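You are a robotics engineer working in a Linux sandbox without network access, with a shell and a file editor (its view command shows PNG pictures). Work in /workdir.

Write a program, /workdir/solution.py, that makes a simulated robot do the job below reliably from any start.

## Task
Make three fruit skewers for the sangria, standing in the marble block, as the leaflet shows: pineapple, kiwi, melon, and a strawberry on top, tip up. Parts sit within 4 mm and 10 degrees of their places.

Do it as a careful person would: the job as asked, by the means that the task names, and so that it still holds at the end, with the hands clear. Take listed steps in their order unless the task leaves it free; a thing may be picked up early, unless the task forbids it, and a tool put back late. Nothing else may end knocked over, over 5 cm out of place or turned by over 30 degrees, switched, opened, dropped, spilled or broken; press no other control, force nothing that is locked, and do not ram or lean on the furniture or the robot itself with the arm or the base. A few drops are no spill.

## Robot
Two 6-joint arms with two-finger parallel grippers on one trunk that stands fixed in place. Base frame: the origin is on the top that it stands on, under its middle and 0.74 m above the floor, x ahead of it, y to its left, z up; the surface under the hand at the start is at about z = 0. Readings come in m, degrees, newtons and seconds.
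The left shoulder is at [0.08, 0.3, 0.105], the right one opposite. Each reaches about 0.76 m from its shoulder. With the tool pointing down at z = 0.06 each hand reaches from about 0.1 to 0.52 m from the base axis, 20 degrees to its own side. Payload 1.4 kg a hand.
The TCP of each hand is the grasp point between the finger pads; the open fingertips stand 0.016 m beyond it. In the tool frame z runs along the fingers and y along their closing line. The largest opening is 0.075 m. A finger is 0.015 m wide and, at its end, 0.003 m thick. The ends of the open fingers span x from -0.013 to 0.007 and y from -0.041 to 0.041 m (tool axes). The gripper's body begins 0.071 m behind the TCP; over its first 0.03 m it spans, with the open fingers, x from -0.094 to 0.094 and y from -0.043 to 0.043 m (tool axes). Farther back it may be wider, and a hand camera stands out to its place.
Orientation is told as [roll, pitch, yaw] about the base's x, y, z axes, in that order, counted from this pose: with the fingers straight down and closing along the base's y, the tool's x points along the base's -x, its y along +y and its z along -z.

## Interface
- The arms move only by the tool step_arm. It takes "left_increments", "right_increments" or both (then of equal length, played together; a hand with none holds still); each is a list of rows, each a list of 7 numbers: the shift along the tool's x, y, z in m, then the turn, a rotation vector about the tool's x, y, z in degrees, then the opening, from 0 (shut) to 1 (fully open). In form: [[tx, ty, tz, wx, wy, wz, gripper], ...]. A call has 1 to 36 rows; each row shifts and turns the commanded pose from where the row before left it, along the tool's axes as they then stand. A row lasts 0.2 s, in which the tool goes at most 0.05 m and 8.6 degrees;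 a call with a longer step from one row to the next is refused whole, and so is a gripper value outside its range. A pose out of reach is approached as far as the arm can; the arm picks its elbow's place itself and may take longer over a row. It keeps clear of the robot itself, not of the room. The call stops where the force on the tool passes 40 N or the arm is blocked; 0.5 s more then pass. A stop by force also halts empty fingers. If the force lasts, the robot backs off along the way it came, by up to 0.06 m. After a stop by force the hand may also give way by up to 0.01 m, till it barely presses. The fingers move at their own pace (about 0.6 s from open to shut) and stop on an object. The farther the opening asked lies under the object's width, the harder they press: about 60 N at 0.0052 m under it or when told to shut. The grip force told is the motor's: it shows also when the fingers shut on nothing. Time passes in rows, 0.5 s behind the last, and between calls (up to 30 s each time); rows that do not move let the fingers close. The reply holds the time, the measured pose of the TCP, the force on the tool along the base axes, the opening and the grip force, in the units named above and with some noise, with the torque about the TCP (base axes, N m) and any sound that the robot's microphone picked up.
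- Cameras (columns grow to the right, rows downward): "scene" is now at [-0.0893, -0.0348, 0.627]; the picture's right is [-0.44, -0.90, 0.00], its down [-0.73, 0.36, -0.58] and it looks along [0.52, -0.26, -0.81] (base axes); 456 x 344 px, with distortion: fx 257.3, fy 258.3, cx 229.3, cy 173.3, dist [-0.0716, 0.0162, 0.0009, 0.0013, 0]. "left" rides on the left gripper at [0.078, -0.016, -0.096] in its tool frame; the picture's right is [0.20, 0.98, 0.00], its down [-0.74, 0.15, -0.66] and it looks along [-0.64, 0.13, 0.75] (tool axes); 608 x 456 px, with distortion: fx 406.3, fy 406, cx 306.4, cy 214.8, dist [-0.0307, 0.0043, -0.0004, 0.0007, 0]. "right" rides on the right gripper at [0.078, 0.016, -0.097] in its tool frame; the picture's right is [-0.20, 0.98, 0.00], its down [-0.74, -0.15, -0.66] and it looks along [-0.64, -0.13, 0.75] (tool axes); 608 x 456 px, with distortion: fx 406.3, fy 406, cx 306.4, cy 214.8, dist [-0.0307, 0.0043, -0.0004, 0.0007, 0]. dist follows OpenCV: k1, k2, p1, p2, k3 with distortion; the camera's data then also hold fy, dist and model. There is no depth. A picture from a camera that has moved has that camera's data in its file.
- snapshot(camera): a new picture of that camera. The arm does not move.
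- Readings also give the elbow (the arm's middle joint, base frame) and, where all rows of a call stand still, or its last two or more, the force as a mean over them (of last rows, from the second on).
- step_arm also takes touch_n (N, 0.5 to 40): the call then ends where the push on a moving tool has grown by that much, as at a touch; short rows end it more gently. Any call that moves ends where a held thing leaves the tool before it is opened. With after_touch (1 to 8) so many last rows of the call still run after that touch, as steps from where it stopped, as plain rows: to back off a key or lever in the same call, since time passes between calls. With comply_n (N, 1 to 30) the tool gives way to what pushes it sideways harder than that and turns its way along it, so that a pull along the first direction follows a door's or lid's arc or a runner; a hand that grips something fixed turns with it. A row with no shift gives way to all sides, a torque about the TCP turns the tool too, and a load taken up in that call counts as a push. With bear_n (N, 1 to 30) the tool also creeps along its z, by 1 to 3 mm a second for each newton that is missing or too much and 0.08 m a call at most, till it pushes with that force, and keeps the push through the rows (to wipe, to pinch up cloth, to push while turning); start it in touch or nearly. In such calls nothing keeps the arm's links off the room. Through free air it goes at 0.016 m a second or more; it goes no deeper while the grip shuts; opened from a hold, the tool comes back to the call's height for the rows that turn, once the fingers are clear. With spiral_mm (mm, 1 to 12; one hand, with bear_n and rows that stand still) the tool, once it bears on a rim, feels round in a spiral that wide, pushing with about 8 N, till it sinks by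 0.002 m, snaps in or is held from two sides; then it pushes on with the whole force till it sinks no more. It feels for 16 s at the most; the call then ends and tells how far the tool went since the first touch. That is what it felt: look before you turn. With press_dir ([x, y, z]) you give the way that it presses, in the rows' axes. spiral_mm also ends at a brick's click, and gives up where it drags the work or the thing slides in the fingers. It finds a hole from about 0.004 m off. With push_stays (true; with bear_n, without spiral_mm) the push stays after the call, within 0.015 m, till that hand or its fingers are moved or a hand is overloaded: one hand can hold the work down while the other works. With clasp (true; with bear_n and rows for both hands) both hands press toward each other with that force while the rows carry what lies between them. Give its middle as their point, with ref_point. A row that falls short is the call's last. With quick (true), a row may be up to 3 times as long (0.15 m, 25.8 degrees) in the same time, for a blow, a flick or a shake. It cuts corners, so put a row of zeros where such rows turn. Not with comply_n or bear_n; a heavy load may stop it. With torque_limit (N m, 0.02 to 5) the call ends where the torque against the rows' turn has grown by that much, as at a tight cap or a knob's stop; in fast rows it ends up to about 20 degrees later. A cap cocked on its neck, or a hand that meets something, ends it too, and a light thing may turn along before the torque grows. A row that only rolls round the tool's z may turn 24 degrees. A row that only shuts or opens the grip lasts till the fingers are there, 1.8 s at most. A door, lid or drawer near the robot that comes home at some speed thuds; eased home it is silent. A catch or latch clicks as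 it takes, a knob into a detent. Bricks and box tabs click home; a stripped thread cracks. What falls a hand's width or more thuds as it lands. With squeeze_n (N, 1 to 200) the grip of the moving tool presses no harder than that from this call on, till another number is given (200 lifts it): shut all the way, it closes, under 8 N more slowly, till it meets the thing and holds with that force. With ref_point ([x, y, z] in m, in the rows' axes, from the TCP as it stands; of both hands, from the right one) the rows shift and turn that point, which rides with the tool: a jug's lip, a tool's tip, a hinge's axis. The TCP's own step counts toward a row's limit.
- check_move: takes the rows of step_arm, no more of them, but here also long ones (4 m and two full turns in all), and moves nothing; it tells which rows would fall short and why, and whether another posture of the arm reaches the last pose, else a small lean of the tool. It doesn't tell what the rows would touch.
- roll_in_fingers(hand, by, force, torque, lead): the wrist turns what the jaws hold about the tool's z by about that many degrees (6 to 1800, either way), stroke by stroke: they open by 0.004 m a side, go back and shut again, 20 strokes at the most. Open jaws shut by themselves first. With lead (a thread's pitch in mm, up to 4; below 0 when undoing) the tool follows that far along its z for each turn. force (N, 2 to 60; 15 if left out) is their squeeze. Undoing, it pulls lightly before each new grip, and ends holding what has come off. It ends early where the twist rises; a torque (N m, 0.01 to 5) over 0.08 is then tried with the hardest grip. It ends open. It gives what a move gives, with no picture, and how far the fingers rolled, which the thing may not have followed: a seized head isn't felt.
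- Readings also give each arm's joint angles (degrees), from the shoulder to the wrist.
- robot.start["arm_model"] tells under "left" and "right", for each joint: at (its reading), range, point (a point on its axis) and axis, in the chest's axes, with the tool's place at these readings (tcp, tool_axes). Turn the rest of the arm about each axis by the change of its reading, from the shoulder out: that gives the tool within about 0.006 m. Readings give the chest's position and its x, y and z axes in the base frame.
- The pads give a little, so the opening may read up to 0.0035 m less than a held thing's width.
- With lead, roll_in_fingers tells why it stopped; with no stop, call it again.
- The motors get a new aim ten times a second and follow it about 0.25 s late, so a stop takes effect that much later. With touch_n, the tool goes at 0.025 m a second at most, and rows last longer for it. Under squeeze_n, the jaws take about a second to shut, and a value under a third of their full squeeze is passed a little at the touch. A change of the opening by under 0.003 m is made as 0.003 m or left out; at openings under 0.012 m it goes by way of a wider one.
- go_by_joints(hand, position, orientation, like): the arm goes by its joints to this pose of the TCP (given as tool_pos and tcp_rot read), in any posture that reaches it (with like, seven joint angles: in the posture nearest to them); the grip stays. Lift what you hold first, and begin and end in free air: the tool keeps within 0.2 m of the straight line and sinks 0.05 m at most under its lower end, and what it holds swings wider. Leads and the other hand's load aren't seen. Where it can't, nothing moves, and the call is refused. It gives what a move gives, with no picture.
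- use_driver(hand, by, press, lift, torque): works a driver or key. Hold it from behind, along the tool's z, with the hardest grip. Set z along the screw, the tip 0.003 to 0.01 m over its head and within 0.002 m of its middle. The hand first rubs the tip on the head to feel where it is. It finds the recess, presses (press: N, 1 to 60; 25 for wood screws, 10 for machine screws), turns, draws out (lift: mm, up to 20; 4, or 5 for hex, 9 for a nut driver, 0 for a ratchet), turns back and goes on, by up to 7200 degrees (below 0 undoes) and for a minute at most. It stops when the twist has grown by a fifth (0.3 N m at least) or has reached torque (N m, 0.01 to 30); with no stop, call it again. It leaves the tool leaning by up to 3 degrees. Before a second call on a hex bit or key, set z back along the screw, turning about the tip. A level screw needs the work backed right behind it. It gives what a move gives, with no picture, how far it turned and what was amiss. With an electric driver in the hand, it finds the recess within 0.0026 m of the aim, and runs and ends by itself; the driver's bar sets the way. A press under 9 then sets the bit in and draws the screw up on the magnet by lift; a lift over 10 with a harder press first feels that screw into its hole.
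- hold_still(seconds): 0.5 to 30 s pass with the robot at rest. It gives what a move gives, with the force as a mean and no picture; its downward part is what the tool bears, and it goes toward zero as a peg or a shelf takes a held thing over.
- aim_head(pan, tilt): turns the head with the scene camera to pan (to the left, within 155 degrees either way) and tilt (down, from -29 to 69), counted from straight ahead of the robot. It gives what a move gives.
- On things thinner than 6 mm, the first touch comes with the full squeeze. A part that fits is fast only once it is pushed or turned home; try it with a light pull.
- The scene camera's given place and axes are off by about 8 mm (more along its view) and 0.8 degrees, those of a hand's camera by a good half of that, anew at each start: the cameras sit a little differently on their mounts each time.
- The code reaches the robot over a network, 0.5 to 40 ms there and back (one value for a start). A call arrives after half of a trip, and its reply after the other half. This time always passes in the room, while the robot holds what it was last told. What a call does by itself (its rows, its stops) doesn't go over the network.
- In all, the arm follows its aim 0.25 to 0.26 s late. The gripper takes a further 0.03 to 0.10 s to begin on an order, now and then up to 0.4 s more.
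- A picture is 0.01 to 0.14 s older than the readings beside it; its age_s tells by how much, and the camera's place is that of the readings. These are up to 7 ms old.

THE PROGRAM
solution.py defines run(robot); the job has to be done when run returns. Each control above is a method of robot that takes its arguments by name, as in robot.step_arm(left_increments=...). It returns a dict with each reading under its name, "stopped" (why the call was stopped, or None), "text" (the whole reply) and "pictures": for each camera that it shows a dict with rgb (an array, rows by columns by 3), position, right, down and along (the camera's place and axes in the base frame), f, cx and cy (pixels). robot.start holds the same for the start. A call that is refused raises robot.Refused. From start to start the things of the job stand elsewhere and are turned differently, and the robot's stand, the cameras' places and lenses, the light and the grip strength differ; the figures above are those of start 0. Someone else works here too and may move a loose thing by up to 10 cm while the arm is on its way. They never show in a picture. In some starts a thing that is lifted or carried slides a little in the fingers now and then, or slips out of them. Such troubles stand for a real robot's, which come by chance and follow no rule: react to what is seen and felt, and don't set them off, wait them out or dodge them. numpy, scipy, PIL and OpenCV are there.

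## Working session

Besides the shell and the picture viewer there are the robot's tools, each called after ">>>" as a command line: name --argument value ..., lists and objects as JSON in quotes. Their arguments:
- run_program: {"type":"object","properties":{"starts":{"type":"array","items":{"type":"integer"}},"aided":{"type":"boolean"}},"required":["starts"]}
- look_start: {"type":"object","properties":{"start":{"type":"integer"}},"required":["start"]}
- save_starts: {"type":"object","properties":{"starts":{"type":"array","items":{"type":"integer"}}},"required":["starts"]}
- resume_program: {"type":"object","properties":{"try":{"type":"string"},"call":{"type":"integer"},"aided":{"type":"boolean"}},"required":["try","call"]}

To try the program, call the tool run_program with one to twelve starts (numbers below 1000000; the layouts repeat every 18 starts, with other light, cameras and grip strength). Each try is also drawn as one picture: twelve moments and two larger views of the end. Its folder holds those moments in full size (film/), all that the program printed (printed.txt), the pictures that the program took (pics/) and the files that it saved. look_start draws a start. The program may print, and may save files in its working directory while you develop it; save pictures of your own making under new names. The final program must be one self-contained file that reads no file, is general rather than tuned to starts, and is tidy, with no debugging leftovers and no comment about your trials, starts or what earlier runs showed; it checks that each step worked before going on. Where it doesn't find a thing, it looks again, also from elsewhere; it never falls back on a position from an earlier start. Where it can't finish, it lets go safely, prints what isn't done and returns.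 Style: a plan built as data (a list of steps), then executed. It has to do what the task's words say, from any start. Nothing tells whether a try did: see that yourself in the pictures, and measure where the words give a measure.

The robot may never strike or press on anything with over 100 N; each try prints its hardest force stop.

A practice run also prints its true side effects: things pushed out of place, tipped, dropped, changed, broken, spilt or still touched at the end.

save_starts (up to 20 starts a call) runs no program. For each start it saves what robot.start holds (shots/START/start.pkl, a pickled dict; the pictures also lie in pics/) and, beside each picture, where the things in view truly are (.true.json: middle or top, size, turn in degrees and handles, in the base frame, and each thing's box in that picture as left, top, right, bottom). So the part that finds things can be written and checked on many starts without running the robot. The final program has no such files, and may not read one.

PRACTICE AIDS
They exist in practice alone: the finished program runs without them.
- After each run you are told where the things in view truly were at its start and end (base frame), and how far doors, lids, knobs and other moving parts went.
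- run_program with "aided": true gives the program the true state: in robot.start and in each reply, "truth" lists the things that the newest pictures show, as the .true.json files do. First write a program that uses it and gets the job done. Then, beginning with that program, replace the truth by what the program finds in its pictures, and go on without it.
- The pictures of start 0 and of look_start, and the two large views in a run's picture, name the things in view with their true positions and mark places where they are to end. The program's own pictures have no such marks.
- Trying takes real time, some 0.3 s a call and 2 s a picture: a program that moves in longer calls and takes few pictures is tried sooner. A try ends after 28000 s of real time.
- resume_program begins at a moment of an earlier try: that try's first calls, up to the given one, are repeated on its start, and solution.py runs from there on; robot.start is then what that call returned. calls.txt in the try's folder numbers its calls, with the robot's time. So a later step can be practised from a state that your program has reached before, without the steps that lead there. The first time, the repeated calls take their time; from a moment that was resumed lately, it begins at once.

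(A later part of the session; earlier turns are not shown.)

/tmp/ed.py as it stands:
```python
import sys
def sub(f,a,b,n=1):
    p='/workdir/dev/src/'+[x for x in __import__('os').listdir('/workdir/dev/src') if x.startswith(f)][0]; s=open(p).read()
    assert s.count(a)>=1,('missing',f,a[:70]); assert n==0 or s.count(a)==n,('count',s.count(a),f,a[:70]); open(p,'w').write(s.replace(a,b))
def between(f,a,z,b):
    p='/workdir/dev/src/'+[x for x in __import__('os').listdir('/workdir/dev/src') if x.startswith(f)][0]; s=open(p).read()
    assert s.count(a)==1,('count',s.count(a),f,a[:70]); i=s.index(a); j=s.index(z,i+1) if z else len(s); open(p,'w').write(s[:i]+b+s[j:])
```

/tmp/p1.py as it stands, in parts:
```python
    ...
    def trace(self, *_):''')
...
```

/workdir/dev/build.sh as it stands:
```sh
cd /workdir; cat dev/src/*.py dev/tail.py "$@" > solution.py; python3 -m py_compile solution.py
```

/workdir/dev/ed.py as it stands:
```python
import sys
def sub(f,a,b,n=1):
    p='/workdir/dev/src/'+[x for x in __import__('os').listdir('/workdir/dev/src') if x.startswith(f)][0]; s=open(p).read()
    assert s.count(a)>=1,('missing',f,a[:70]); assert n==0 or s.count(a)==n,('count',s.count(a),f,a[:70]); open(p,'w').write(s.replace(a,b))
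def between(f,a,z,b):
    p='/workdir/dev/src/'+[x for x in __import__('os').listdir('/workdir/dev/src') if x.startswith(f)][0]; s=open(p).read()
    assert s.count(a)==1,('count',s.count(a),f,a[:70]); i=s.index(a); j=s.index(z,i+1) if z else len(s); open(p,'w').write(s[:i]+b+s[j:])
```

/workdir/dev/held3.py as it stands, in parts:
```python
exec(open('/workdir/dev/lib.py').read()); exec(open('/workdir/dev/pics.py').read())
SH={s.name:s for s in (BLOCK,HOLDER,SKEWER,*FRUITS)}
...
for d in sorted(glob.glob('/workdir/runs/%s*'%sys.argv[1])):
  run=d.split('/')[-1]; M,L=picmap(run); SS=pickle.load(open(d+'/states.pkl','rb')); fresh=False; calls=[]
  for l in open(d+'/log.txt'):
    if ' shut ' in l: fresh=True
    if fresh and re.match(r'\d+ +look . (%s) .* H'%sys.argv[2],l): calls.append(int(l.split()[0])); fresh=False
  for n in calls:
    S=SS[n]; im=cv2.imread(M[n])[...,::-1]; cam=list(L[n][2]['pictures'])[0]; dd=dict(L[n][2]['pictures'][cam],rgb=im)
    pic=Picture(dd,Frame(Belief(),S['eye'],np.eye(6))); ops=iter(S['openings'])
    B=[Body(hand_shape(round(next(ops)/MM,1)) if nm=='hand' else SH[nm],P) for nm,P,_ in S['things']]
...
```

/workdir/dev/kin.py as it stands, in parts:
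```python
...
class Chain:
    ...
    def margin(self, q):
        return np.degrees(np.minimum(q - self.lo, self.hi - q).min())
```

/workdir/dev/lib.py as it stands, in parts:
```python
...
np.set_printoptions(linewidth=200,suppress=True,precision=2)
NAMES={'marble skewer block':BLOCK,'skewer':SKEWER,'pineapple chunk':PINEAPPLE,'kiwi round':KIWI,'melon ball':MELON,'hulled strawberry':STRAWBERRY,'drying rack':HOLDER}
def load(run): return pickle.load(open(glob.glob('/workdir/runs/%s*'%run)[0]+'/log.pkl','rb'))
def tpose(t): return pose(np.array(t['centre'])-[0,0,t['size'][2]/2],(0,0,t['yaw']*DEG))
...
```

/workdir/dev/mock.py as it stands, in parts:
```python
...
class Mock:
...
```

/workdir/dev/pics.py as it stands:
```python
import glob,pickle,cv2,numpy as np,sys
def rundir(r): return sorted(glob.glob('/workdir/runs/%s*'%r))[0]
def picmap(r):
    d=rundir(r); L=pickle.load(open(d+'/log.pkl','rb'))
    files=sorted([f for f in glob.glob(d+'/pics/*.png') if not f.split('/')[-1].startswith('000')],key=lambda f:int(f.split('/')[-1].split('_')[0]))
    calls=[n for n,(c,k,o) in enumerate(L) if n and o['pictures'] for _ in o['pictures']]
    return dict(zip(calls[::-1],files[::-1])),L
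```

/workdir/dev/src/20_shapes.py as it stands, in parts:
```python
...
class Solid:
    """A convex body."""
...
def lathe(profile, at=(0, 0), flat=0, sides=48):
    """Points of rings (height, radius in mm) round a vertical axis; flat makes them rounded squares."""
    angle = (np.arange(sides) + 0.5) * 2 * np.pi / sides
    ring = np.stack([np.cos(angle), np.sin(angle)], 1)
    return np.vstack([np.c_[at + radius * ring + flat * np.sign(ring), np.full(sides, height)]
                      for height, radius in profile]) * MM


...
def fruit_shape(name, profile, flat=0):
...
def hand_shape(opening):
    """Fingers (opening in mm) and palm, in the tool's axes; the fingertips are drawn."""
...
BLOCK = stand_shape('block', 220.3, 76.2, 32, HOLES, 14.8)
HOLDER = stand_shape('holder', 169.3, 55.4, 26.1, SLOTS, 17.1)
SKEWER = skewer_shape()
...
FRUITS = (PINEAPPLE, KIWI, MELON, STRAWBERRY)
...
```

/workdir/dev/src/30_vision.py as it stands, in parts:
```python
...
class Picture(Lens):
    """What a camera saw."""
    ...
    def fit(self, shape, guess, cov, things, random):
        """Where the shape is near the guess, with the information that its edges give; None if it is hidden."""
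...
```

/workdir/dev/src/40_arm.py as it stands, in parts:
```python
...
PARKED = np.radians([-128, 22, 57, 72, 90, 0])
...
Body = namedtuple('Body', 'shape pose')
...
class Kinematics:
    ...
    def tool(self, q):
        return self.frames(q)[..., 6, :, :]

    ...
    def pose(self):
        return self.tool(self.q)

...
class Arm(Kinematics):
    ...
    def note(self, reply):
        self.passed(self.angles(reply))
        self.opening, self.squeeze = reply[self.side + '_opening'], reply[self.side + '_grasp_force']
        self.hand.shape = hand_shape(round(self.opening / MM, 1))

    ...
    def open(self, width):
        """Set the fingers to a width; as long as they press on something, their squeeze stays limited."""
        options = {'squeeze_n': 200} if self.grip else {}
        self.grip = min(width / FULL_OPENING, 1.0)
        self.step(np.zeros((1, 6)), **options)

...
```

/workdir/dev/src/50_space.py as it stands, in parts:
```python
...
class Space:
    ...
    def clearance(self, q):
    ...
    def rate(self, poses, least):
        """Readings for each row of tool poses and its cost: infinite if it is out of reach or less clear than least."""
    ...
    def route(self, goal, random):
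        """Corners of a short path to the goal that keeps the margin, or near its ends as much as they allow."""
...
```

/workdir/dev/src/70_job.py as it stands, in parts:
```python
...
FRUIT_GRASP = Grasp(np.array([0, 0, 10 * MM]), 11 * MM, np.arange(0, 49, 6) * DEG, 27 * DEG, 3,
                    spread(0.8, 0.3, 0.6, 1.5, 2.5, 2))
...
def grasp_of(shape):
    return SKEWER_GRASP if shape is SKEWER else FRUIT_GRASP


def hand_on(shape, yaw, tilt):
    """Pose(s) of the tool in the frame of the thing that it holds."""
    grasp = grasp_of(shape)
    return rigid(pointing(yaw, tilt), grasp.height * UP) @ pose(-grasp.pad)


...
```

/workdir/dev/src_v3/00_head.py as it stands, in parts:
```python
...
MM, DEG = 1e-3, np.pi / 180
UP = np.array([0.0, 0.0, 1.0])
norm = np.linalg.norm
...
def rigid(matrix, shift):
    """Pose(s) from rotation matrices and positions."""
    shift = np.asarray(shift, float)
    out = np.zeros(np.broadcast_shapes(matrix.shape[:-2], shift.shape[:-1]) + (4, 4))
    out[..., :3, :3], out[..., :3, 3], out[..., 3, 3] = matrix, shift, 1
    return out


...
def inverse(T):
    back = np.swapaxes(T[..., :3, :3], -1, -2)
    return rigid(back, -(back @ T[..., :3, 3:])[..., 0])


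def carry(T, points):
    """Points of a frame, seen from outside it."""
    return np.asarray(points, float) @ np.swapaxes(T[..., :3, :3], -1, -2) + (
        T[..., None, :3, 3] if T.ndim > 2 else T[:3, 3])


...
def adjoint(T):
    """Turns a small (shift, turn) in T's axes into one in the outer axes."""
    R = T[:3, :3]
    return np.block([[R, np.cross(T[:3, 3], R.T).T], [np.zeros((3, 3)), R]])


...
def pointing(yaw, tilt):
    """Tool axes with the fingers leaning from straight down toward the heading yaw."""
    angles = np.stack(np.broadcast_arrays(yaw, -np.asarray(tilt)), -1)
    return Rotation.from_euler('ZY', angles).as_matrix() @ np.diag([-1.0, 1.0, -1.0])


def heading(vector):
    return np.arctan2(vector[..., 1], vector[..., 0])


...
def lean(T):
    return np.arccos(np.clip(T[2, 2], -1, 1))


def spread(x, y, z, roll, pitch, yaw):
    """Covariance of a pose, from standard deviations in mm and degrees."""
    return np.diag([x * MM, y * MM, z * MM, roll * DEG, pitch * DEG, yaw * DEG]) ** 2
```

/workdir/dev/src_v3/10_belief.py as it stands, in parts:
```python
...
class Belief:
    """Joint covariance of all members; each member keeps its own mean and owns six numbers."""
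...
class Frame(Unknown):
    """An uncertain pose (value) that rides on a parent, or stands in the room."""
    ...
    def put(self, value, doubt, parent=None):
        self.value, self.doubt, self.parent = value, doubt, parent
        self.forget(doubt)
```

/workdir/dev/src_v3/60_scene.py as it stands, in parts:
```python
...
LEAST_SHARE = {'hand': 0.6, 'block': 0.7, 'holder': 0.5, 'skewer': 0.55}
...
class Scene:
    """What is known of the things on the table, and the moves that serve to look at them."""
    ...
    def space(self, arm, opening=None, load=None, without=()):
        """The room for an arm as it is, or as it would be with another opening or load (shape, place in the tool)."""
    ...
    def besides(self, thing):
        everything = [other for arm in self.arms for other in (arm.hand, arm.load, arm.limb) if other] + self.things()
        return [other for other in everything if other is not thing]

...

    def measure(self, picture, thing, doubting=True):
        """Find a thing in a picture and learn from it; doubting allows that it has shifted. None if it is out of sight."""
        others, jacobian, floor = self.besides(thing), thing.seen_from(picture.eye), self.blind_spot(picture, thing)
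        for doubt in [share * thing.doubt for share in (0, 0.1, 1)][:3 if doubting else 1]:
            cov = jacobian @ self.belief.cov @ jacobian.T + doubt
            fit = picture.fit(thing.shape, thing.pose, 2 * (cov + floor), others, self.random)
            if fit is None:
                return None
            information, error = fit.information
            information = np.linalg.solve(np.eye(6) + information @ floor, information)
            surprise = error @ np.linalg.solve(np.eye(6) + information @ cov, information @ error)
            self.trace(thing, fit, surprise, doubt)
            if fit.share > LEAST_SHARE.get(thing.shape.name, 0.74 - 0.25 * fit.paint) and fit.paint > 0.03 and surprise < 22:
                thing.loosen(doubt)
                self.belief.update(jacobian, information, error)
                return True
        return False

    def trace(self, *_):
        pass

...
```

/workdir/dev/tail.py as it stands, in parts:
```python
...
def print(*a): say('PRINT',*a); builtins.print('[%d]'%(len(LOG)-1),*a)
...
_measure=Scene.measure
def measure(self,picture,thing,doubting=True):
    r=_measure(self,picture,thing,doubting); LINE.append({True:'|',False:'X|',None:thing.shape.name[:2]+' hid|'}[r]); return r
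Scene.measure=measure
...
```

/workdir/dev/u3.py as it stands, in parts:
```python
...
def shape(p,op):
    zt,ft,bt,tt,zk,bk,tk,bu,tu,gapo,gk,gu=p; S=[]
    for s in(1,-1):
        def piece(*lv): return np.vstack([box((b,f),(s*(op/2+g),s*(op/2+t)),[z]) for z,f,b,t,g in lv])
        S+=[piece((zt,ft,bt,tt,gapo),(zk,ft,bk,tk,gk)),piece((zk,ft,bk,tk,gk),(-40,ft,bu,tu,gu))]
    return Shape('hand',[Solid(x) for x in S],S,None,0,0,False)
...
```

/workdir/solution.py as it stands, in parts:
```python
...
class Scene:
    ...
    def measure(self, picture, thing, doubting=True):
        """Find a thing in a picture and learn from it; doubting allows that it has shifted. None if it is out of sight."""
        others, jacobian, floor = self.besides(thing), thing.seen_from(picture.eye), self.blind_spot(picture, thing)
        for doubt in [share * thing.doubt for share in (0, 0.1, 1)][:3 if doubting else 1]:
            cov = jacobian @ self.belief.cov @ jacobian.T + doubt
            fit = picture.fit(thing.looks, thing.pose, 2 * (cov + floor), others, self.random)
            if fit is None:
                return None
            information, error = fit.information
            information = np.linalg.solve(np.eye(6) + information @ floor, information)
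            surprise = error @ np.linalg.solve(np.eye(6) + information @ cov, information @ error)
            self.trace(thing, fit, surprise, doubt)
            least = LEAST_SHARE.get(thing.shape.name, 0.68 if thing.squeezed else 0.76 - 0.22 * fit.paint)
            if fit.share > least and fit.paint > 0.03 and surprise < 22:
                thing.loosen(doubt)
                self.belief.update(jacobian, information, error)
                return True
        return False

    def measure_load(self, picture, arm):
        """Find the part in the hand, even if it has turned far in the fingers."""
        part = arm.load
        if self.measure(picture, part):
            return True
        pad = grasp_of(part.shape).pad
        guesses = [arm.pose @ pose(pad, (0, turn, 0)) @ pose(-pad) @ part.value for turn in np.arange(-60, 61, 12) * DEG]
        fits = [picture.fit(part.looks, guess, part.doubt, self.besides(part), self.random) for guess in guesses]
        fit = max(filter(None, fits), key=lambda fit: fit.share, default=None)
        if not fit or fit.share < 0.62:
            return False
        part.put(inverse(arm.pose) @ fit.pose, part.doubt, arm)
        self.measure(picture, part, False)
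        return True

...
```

View /workdir/v/a.png

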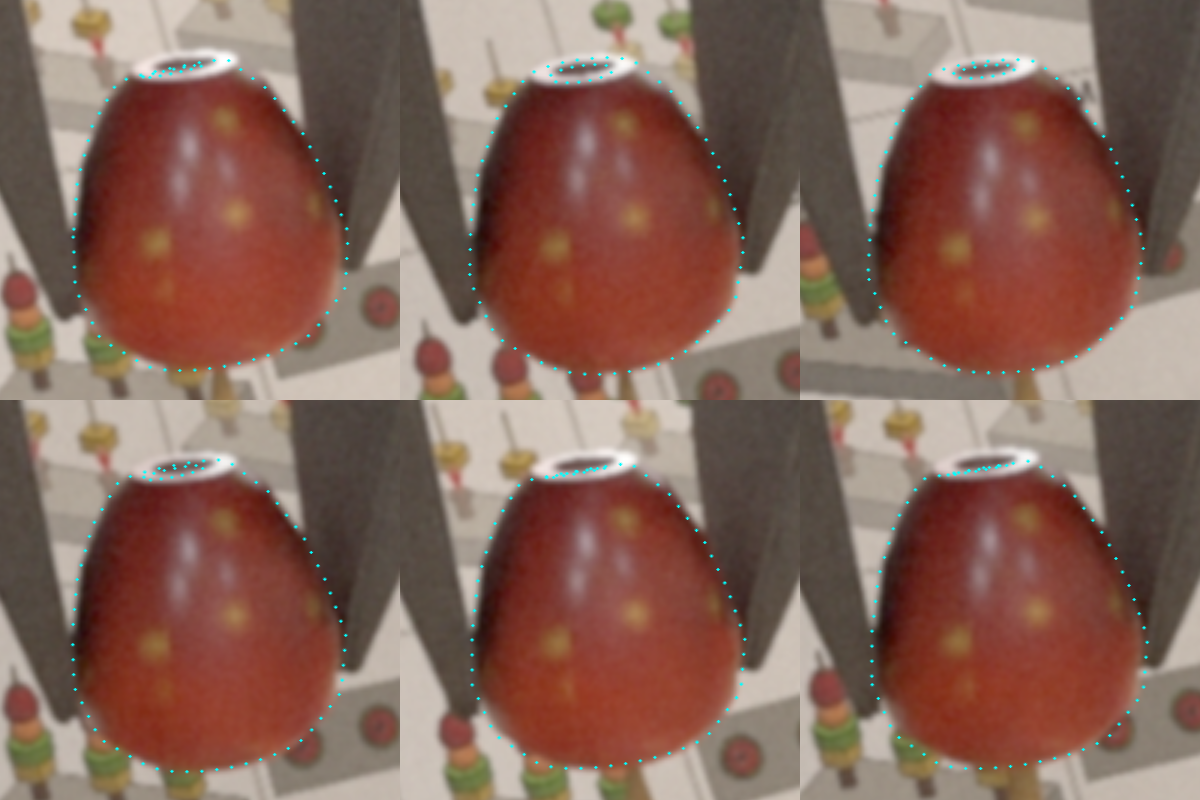

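```bash
cd /workdir; cat > dev/held4.py <<'EOF'
# held4.py RUNGLOB kind: consistency of in-hand fits for shape variants
exec(open('/workdir/dev/lib.py').read()); exec(open('/workdir/dev/pics.py').read())
SH={s.name:s for s in (BLOCK,HOLDER,SKEWER,*FRUITS)}
import re
def variants(sh):
    top=sh.drawn[0][sh.drawn[0][:,2]>sh.height-1e-5]; out={'old':sh,'ring':sh._replace(drawn=sh.drawn+[top])}
    if sh.name=='strawberry':
        for r,h in ((6.0,32.2),(6.5,32.6),(7,32.2)):
            prof=[(0, 11), (4, 14.9), (10, 16.3), (16, 15.2), (22, 13.4), (28, 10.3), (h, r)]; s=fruit_shape('strawberry',prof); out['r%.1f h%.1f'%(r,h)]=s._replace(drawn=s.drawn+[lathe(prof[-1:])])
    return out
R={}
for d in sorted(sum([glob.glob('/workdir/runs/%s*'%g) for g in sys.argv[1].split(',')],[])):
  run=d.split('/')[-1]; M,L=picmap(run); SS=pickle.load(open(d+'/states.pkl','rb')); k=9; calls=[]
  for l in open(d+'/log.txt'):
    if ' choose ' in l and 'tilt' in l: tilt=float(l.split('tilt')[1].split()[0])
    if ' shut ' in l: k=0
    if k<2 and re.match(r'\d+ +look . (%s) .* H'%sys.argv[2],l): calls.append((int(l.split()[0]),tilt,k)); k+=1
  for n,tilt,k in calls:
    S=SS[n]; im=cv2.imread(M[n])[...,::-1]; cam=list(L[n][2]['pictures'])[0]; dd=dict(L[n][2]['pictures'][cam],rgb=im)
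    pic=Picture(dd,Frame(Belief(),S['eye'],np.eye(6))); ops=iter(S['openings'])
    B=[Body(hand_shape(round(next(ops)/MM,1)) if nm=='hand' else SH[nm],P) for nm,P,_ in S['things']]
    hand=min([b for b in B if b.shape.name=='hand'],key=lambda b:norm(b.pose[:3,3]-S['eye'][:3,3]))
    part=B[[b is hand for b in B].index(True)+1]; pad=FRUIT_GRASP.pad; g=np.random.default_rng(n)
    p=inverse(hand_on(part.shape,0,tilt*DEG)); y=p[1,:3]; P=hand.pose@p
    if not part.shape.round: p=inverse(hand.pose)@part.pose; P=part.pose; y=p[1,:3]
    about=adjoint(inverse(p)@pose(pad,(0,np.arctan2(p[0,2],p[2,2]),0))); cov=about@spread(1.5,.4,1.5,2,5,2)@about.T
    ray=carry(inverse(P),S['eye'][:3,3])-.012*UP; cov[:3,:3]+=np.outer(ray,ray)*.03**2
    Q=np.eye(3)-max(1-(L[n-1][2][cam+'_opening']+.8*MM)/part.shape.width,0)*np.outer(y,y)
    for name,sh in variants(part.shape).items():
        sh=sh._replace(drawn=[c@Q for c in sh.drawn],solids=[Solid(s.points@Q) for s in sh.solids])
        f=pic.fit(sh,P,2*cov,[b for b in B if b is not part],g); v=inverse(hand.pose)@f.pose; c=carry(v,.011*UP)-pad
        R.setdefault(name,[]).append((f.share,np.degrees(np.arctan2(v[0,2],-v[2,2]))+tilt,c@(-.59,.12,.8)/MM,c@(.8,0,.59)/MM,f.paint))
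for name,r in R.items():
    r=np.array(r); d=r[0:len(r)//2*2:2]-r[1::2]
    print(name,len(r),'share',np.percentile(r[:,0],[0,3,10,50]),'pitch',np.percentile(r[:,1],[3,16,50,84,97]).round(1),'ray',np.percentile(r[:,2],[16,50,84]).round(1),'paint',np.percentile(r[:,4],[3,50]),'repeat',np.percentile(abs(d[:,1]),[50,90]).round(1))
EOF
export OMP_NUM_THREADS=1 OPENBLAS_NUM_THREADS=1; python3 dev/held4.py 020,021 st > /tmp/a.txt & (for k in me ki pi; do python3 dev/held4.py 021 $k; done > /tmp/b.txt); wait; cat /tmp/a.txt /tmp/b.txt
```

```text
old 140 share [0.48 0.62 0.78 0.87] pitch [-8.7 -4.2 -2.4 -0.7  3.4] ray [-1.1  0.1  1.5] paint [0.59 0.69] repeat [0.5 2.8]
ring 140 share [0.42 0.55 0.65 0.8 ] pitch [-13.9  -9.8  -3.9  -1.9  -0.3] ray [-0.7  0.6  2.4] paint [0.48 0.58] repeat [0.8 6. ]
r6.0 h32.2 140 share [0.46 0.58 0.68 0.8 ] pitch [-13.1  -9.1  -4.1  -0.8   0. ] ray [-0.8  0.7  2.2] paint [0.49 0.58] repeat [0.8 5.9]
r6.5 h32.6 140 share [0.51 0.58 0.71 0.83] pitch [-14.1  -8.9  -3.1  -1.3   0.7] ray [0.  1.8 3. ] paint [0.47 0.57] repeat [0.6 6. ]
r7.0 h32.2 140 share [0.49 0.53 0.59 0.76] pitch [-15.2 -11.9  -5.9  -3.6   1.2] ray [-0.1  1.3  3. ] paint [0.48 0.57] repeat [0.7 4.7]
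old 73 share [0.66 0.87 0.89 0.94] pitch [-1.9 -1.4 -0.8 -0.1  0.6] ray [-1.1 -0.2  0.3] paint [0.44 0.65] repeat [0.5 1.5]
ring 73 share [0.32 0.47 0.84 0.94] pitch [-10.   -2.3  -1.2  -0.6  -0.3] ray [-1.  -0.1  0.5] paint [0.3  0.45] repeat [0.3 4.9]
old 72 share [0.86 0.9  0.91 0.96] pitch [-1.2 -0.2  0.5  1.5  2.1] ray [-0.2  0.8  1.5] paint [0.49 0.76] repeat [0.1 0.2]
ring 72 share [0.87 0.88 0.9  0.94] pitch [-1.5 -0.3  0.4  1.1  1.8] ray [-0.2  0.7  1.4] paint [0.27 0.62] repeat [0.  0.1]
old 72 share [0.82 0.84 0.86 0.91] pitch [-10.    0.7   1.2   1.8   2.7] ray [-0.6  0.5  1.8] paint [0.51 0.7 ] repeat [0.2 0.4]
ring 72 share [0.19 0.71 0.81 0.86] pitch [-9.6 -0.5  0.2  3.9  5.4] ray [-0.6  0.9  3. ] paint [0.3  0.58] repeat [0.1 3.3]
```

```bash
cd /workdir; python3 - <<'EOF'
exec(open('/workdir/dev/ed.py').read())
sub('60','''    def measure(self, picture, thing, doubting=True):''','''    def measure(self, picture, thing, doubting=True, least=None):''')
sub('60','''            least = LEAST_SHARE.get(thing.shape.name, 0.68 if thing.squeezed else 0.76 - 0.22 * fit.paint)
            if fit.share > least and fit.paint''','''            enough = least or LEAST_SHARE.get(thing.shape.name, 0.76 - 0.22 * fit.paint)
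            if fit.share > enough and fit.paint''')
between('60',"        if self.measure(picture, part):\n","    def trace(",'''        if self.measure(picture, part, least=0.68):
            return True
        pad = grasp_of(part.shape).pad
        guesses = [arm.pose @ pose(pad, (0, turn, 0)) @ pose(-pad) @ part.value for turn in np.arange(-60, 61, 12) * DEG]
        fits = [picture.fit(part.looks, guess, part.doubt, self.besides(part), self.random) for guess in guesses]
        fit = max(filter(None, fits), key=lambda fit: fit.share, default=None)
        if fit and fit.share > 0.7 and lean(inverse(part.pose) @ fit.pose) > 15 * DEG:
            part.put(inverse(arm.pose) @ fit.pose, part.doubt, arm)
        return self.measure(picture, part, least=0.47)

''')
EOF
sed -i 's/def measure(self,picture,thing,doubting=True):/def measure(self,picture,thing,*a,**k):/; s/r=_measure(self,picture,thing,doubting)/r=_measure(self,picture,thing,*a,**k)/' dev/tail.py; grep -h -B6 -A3 "cannot get there" runs/0{19,20,21}*/log.txt | cut -c1-150 | grep -v look | head -50; grep -E "X\|.* H" runs/021_start75/log.txt | cut -c1-200
```

```text
248 settle 1 calls, left [0.2 0.1 0.4]
250   move r 1 legs to [ 15. -49. 119.  84. 100.  17.] [ 152. -288.  184.] off [0.7 0.8 0. ] F [-0.7, 2.5, 2.5]
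252   move r 1 legs to [ 16. -56. 133.  77. 100.  17.] [ 152. -287.  133.] off [ 0.1 -0.5 -0. ] F [1.2, -1.1, 2.7]
254   move r 1 legs to [ 13. -48. 121.  81.  99.  15.] [ 166. -289.  176.] off [-1.7  1.   0.4] F [-1.3, -1.0, -4.9]
254 PRINT kiwi 3: the right arm cannot get there
255   move r 1 legs to [ 11. -45. 127.  83.  94.  10.] [ 144. -283.  142.] off [ 1.1 -0.5  0.5] F [0.7, -2.6, 1.8]
256 choose melon hole 2 right at [ 226. -613.    5.] tilt 24 t=757s
--
385 settle 0 calls, left [ 0.1  0.1 -0.1]
387   move r 1 legs to [ 23. -53. 121.  83. 106.  21.] [ 152. -287.  185.] off [ 1.5 -0.3 -0.1] F [-1.1, 5.0, 3.5]
389   move r 1 legs to [ 23. -59. 133.  77. 106.  22.] [ 153. -287.  139.] off [-0.1 -0.1 -0.9] F [1.2, -1.5, 2.6]
391   move r 1 legs to [ 21. -52. 121.  80. 105.  20.] [ 164. -286.  182.] off [-0.2  0.1  1. ] F [-1.2, 2.0, -3.3]
391 PRINT strawberry 3: the right arm cannot get there
392   move r 3 legs to [ 35. -31. 122.  83.  95.  33.] [ 146. -222.  142.] off [ 0.  -1.1 -0.3] F [-0.8, 2.6, 3.1]
395   move r 2 legs to [-128.   22.   57.   72.   90.    0.] [-201. -638.  219.] off [-0.1  0.6 -1.2] F [1.5, 0.3, 0.4]
--
341 settle 1 calls, left [ 0.2 -0.3  0.1]
343   move r 1 legs to [ 18. -51. 120.  83. 102.  17.] [ 153. -286.  184.] off [-0.2 -1.1  0.3] F [0.2, 0.7, 2.6]
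345   move r 1 legs to [ 18. -56. 130.  78. 102.  17.] [ 153. -286.  147.] off [-0.4 -1.8 -0.1] F [1.4, -0.7, 2.3]
347   move r 1 legs to [ 16. -49. 118.  82. 100.  15.] [ 166. -286.  191.] off [-0.9 -0.2 -0.7] F [-1.3, 1.0, -3.6]
347 PRINT melon 3: the right arm cannot get there
348   move r 3 legs to [ 43. -27. 121.  83. 107.  77.] [ 173. -199.  138.] off [-0.3 -0.6  0.5] F [0.4, 3.3, 2.7]
349 choose strawberry hole 2 right at [ 368. -611.    5.] tilt 24 t=989s
```

```bash
cd /workdir; cat > dev/m6.py <<'EOF'
import sys; sys.argv=['x']; __name__='x'
exec(open('/workdir/dev/mock.py').read())
_gb=Scene.go_best
def gb(self,arm,goals,costs):
    try: return _gb(self,arm,goals,costs)
    except NoWay:
        sp=self.space(arm); print('from',np.degrees(arm.q).round(),sp.clearance(arm.q[None])[0]/MM,len(goals))
        for i in np.argsort(costs)[:12]:
            try: r=len(sp.route(goals[i],self.random))
            except NoWay: r='X'
            print(np.degrees(goals[i]).round(),(arm.tool(goals[i])[:3,3]/MM).round(),(sp.clearance(goals[i][None])[0]/MM).round(),round(costs[i],1),r)
        try: print('park',len(sp.route(PARKED,self.random)))
        except NoWay: print('park X')
        raise
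Scene.go_best=gb
run(Mock(6))
EOF
python3 dev/m6.py
```

```text
from [ 13. -50. 119.  81.  98.  14.] [ 21.16 165.35  20.41] 0
park 1
kiwi 3: the right arm cannot get there
All three skewers are made.
```

```bash
cd /workdir; python3 - <<'EOF'
exec(open('/workdir/dev/ed.py').read())
between('60',"        wish, latitude = np.array([yaw","        best = np.argsort(costs)[:np.isfinite",'''        wish, latitude = np.array([yaw, tilt, distance, 0, 0]), np.array([0.5, 0.3, 0.06, 0.025, 0.03])
        space, lens = self.space(arm), arm.eye.value[:3, 3]
        for count, boldness in (700, 2.5), (3000, 5):
            strays = self.random.normal(size=(count, 5)) * np.linspace(0.1, boldness, count)[:, None]
            views = (wish + strays * latitude).clip((-2, -0.4, 0.17, -0.06, -0.015), (2, 1.0, 0.42, 0.06, 0.1))
            turns = pointing(heading(point - arm.shoulder) + views[:, 0], views[:, 1])
            rays = np.c_[np.zeros(count), views[:, 3:]] + (0.06 if arm.load else 0.035) * UP - lens
            aims = lens + views[:, 2:3] * rays / norm(rays, axis=1, keepdims=True)
            q, costs = space.rate(rigid(turns, point - np.einsum('nij,nj->ni', turns, aims))[:, None], space.margin[0])
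            if np.isfinite(costs).sum() >= 5:
                break
        costs = 0.5 * costs + (((views - wish) / latitude) ** 2).sum(1)
''')
EOF
bash dev/build.sh; python3 dev/mock.py 6 16
```

```text
All three skewers are made.
6 calls 286 pics 100 rows 1962 20s Rsk13 Rsk18 Rsk18 Rpi24 Rpi24 Rpi30 Rki24 Rki24 Rki30 Rme24 Rme30 Rme30 Rst24 Rst24 Rst30
All three skewers are made.
16 calls 288 pics 100 rows 2034 20s Rsk13 Rsk18 Rsk18 Rpi24 Rpi24 Rpi30 Rki24 Rki24 Rki30 Rme24 Rme24 Rme30 Rst24 Rst24 Rst30
```

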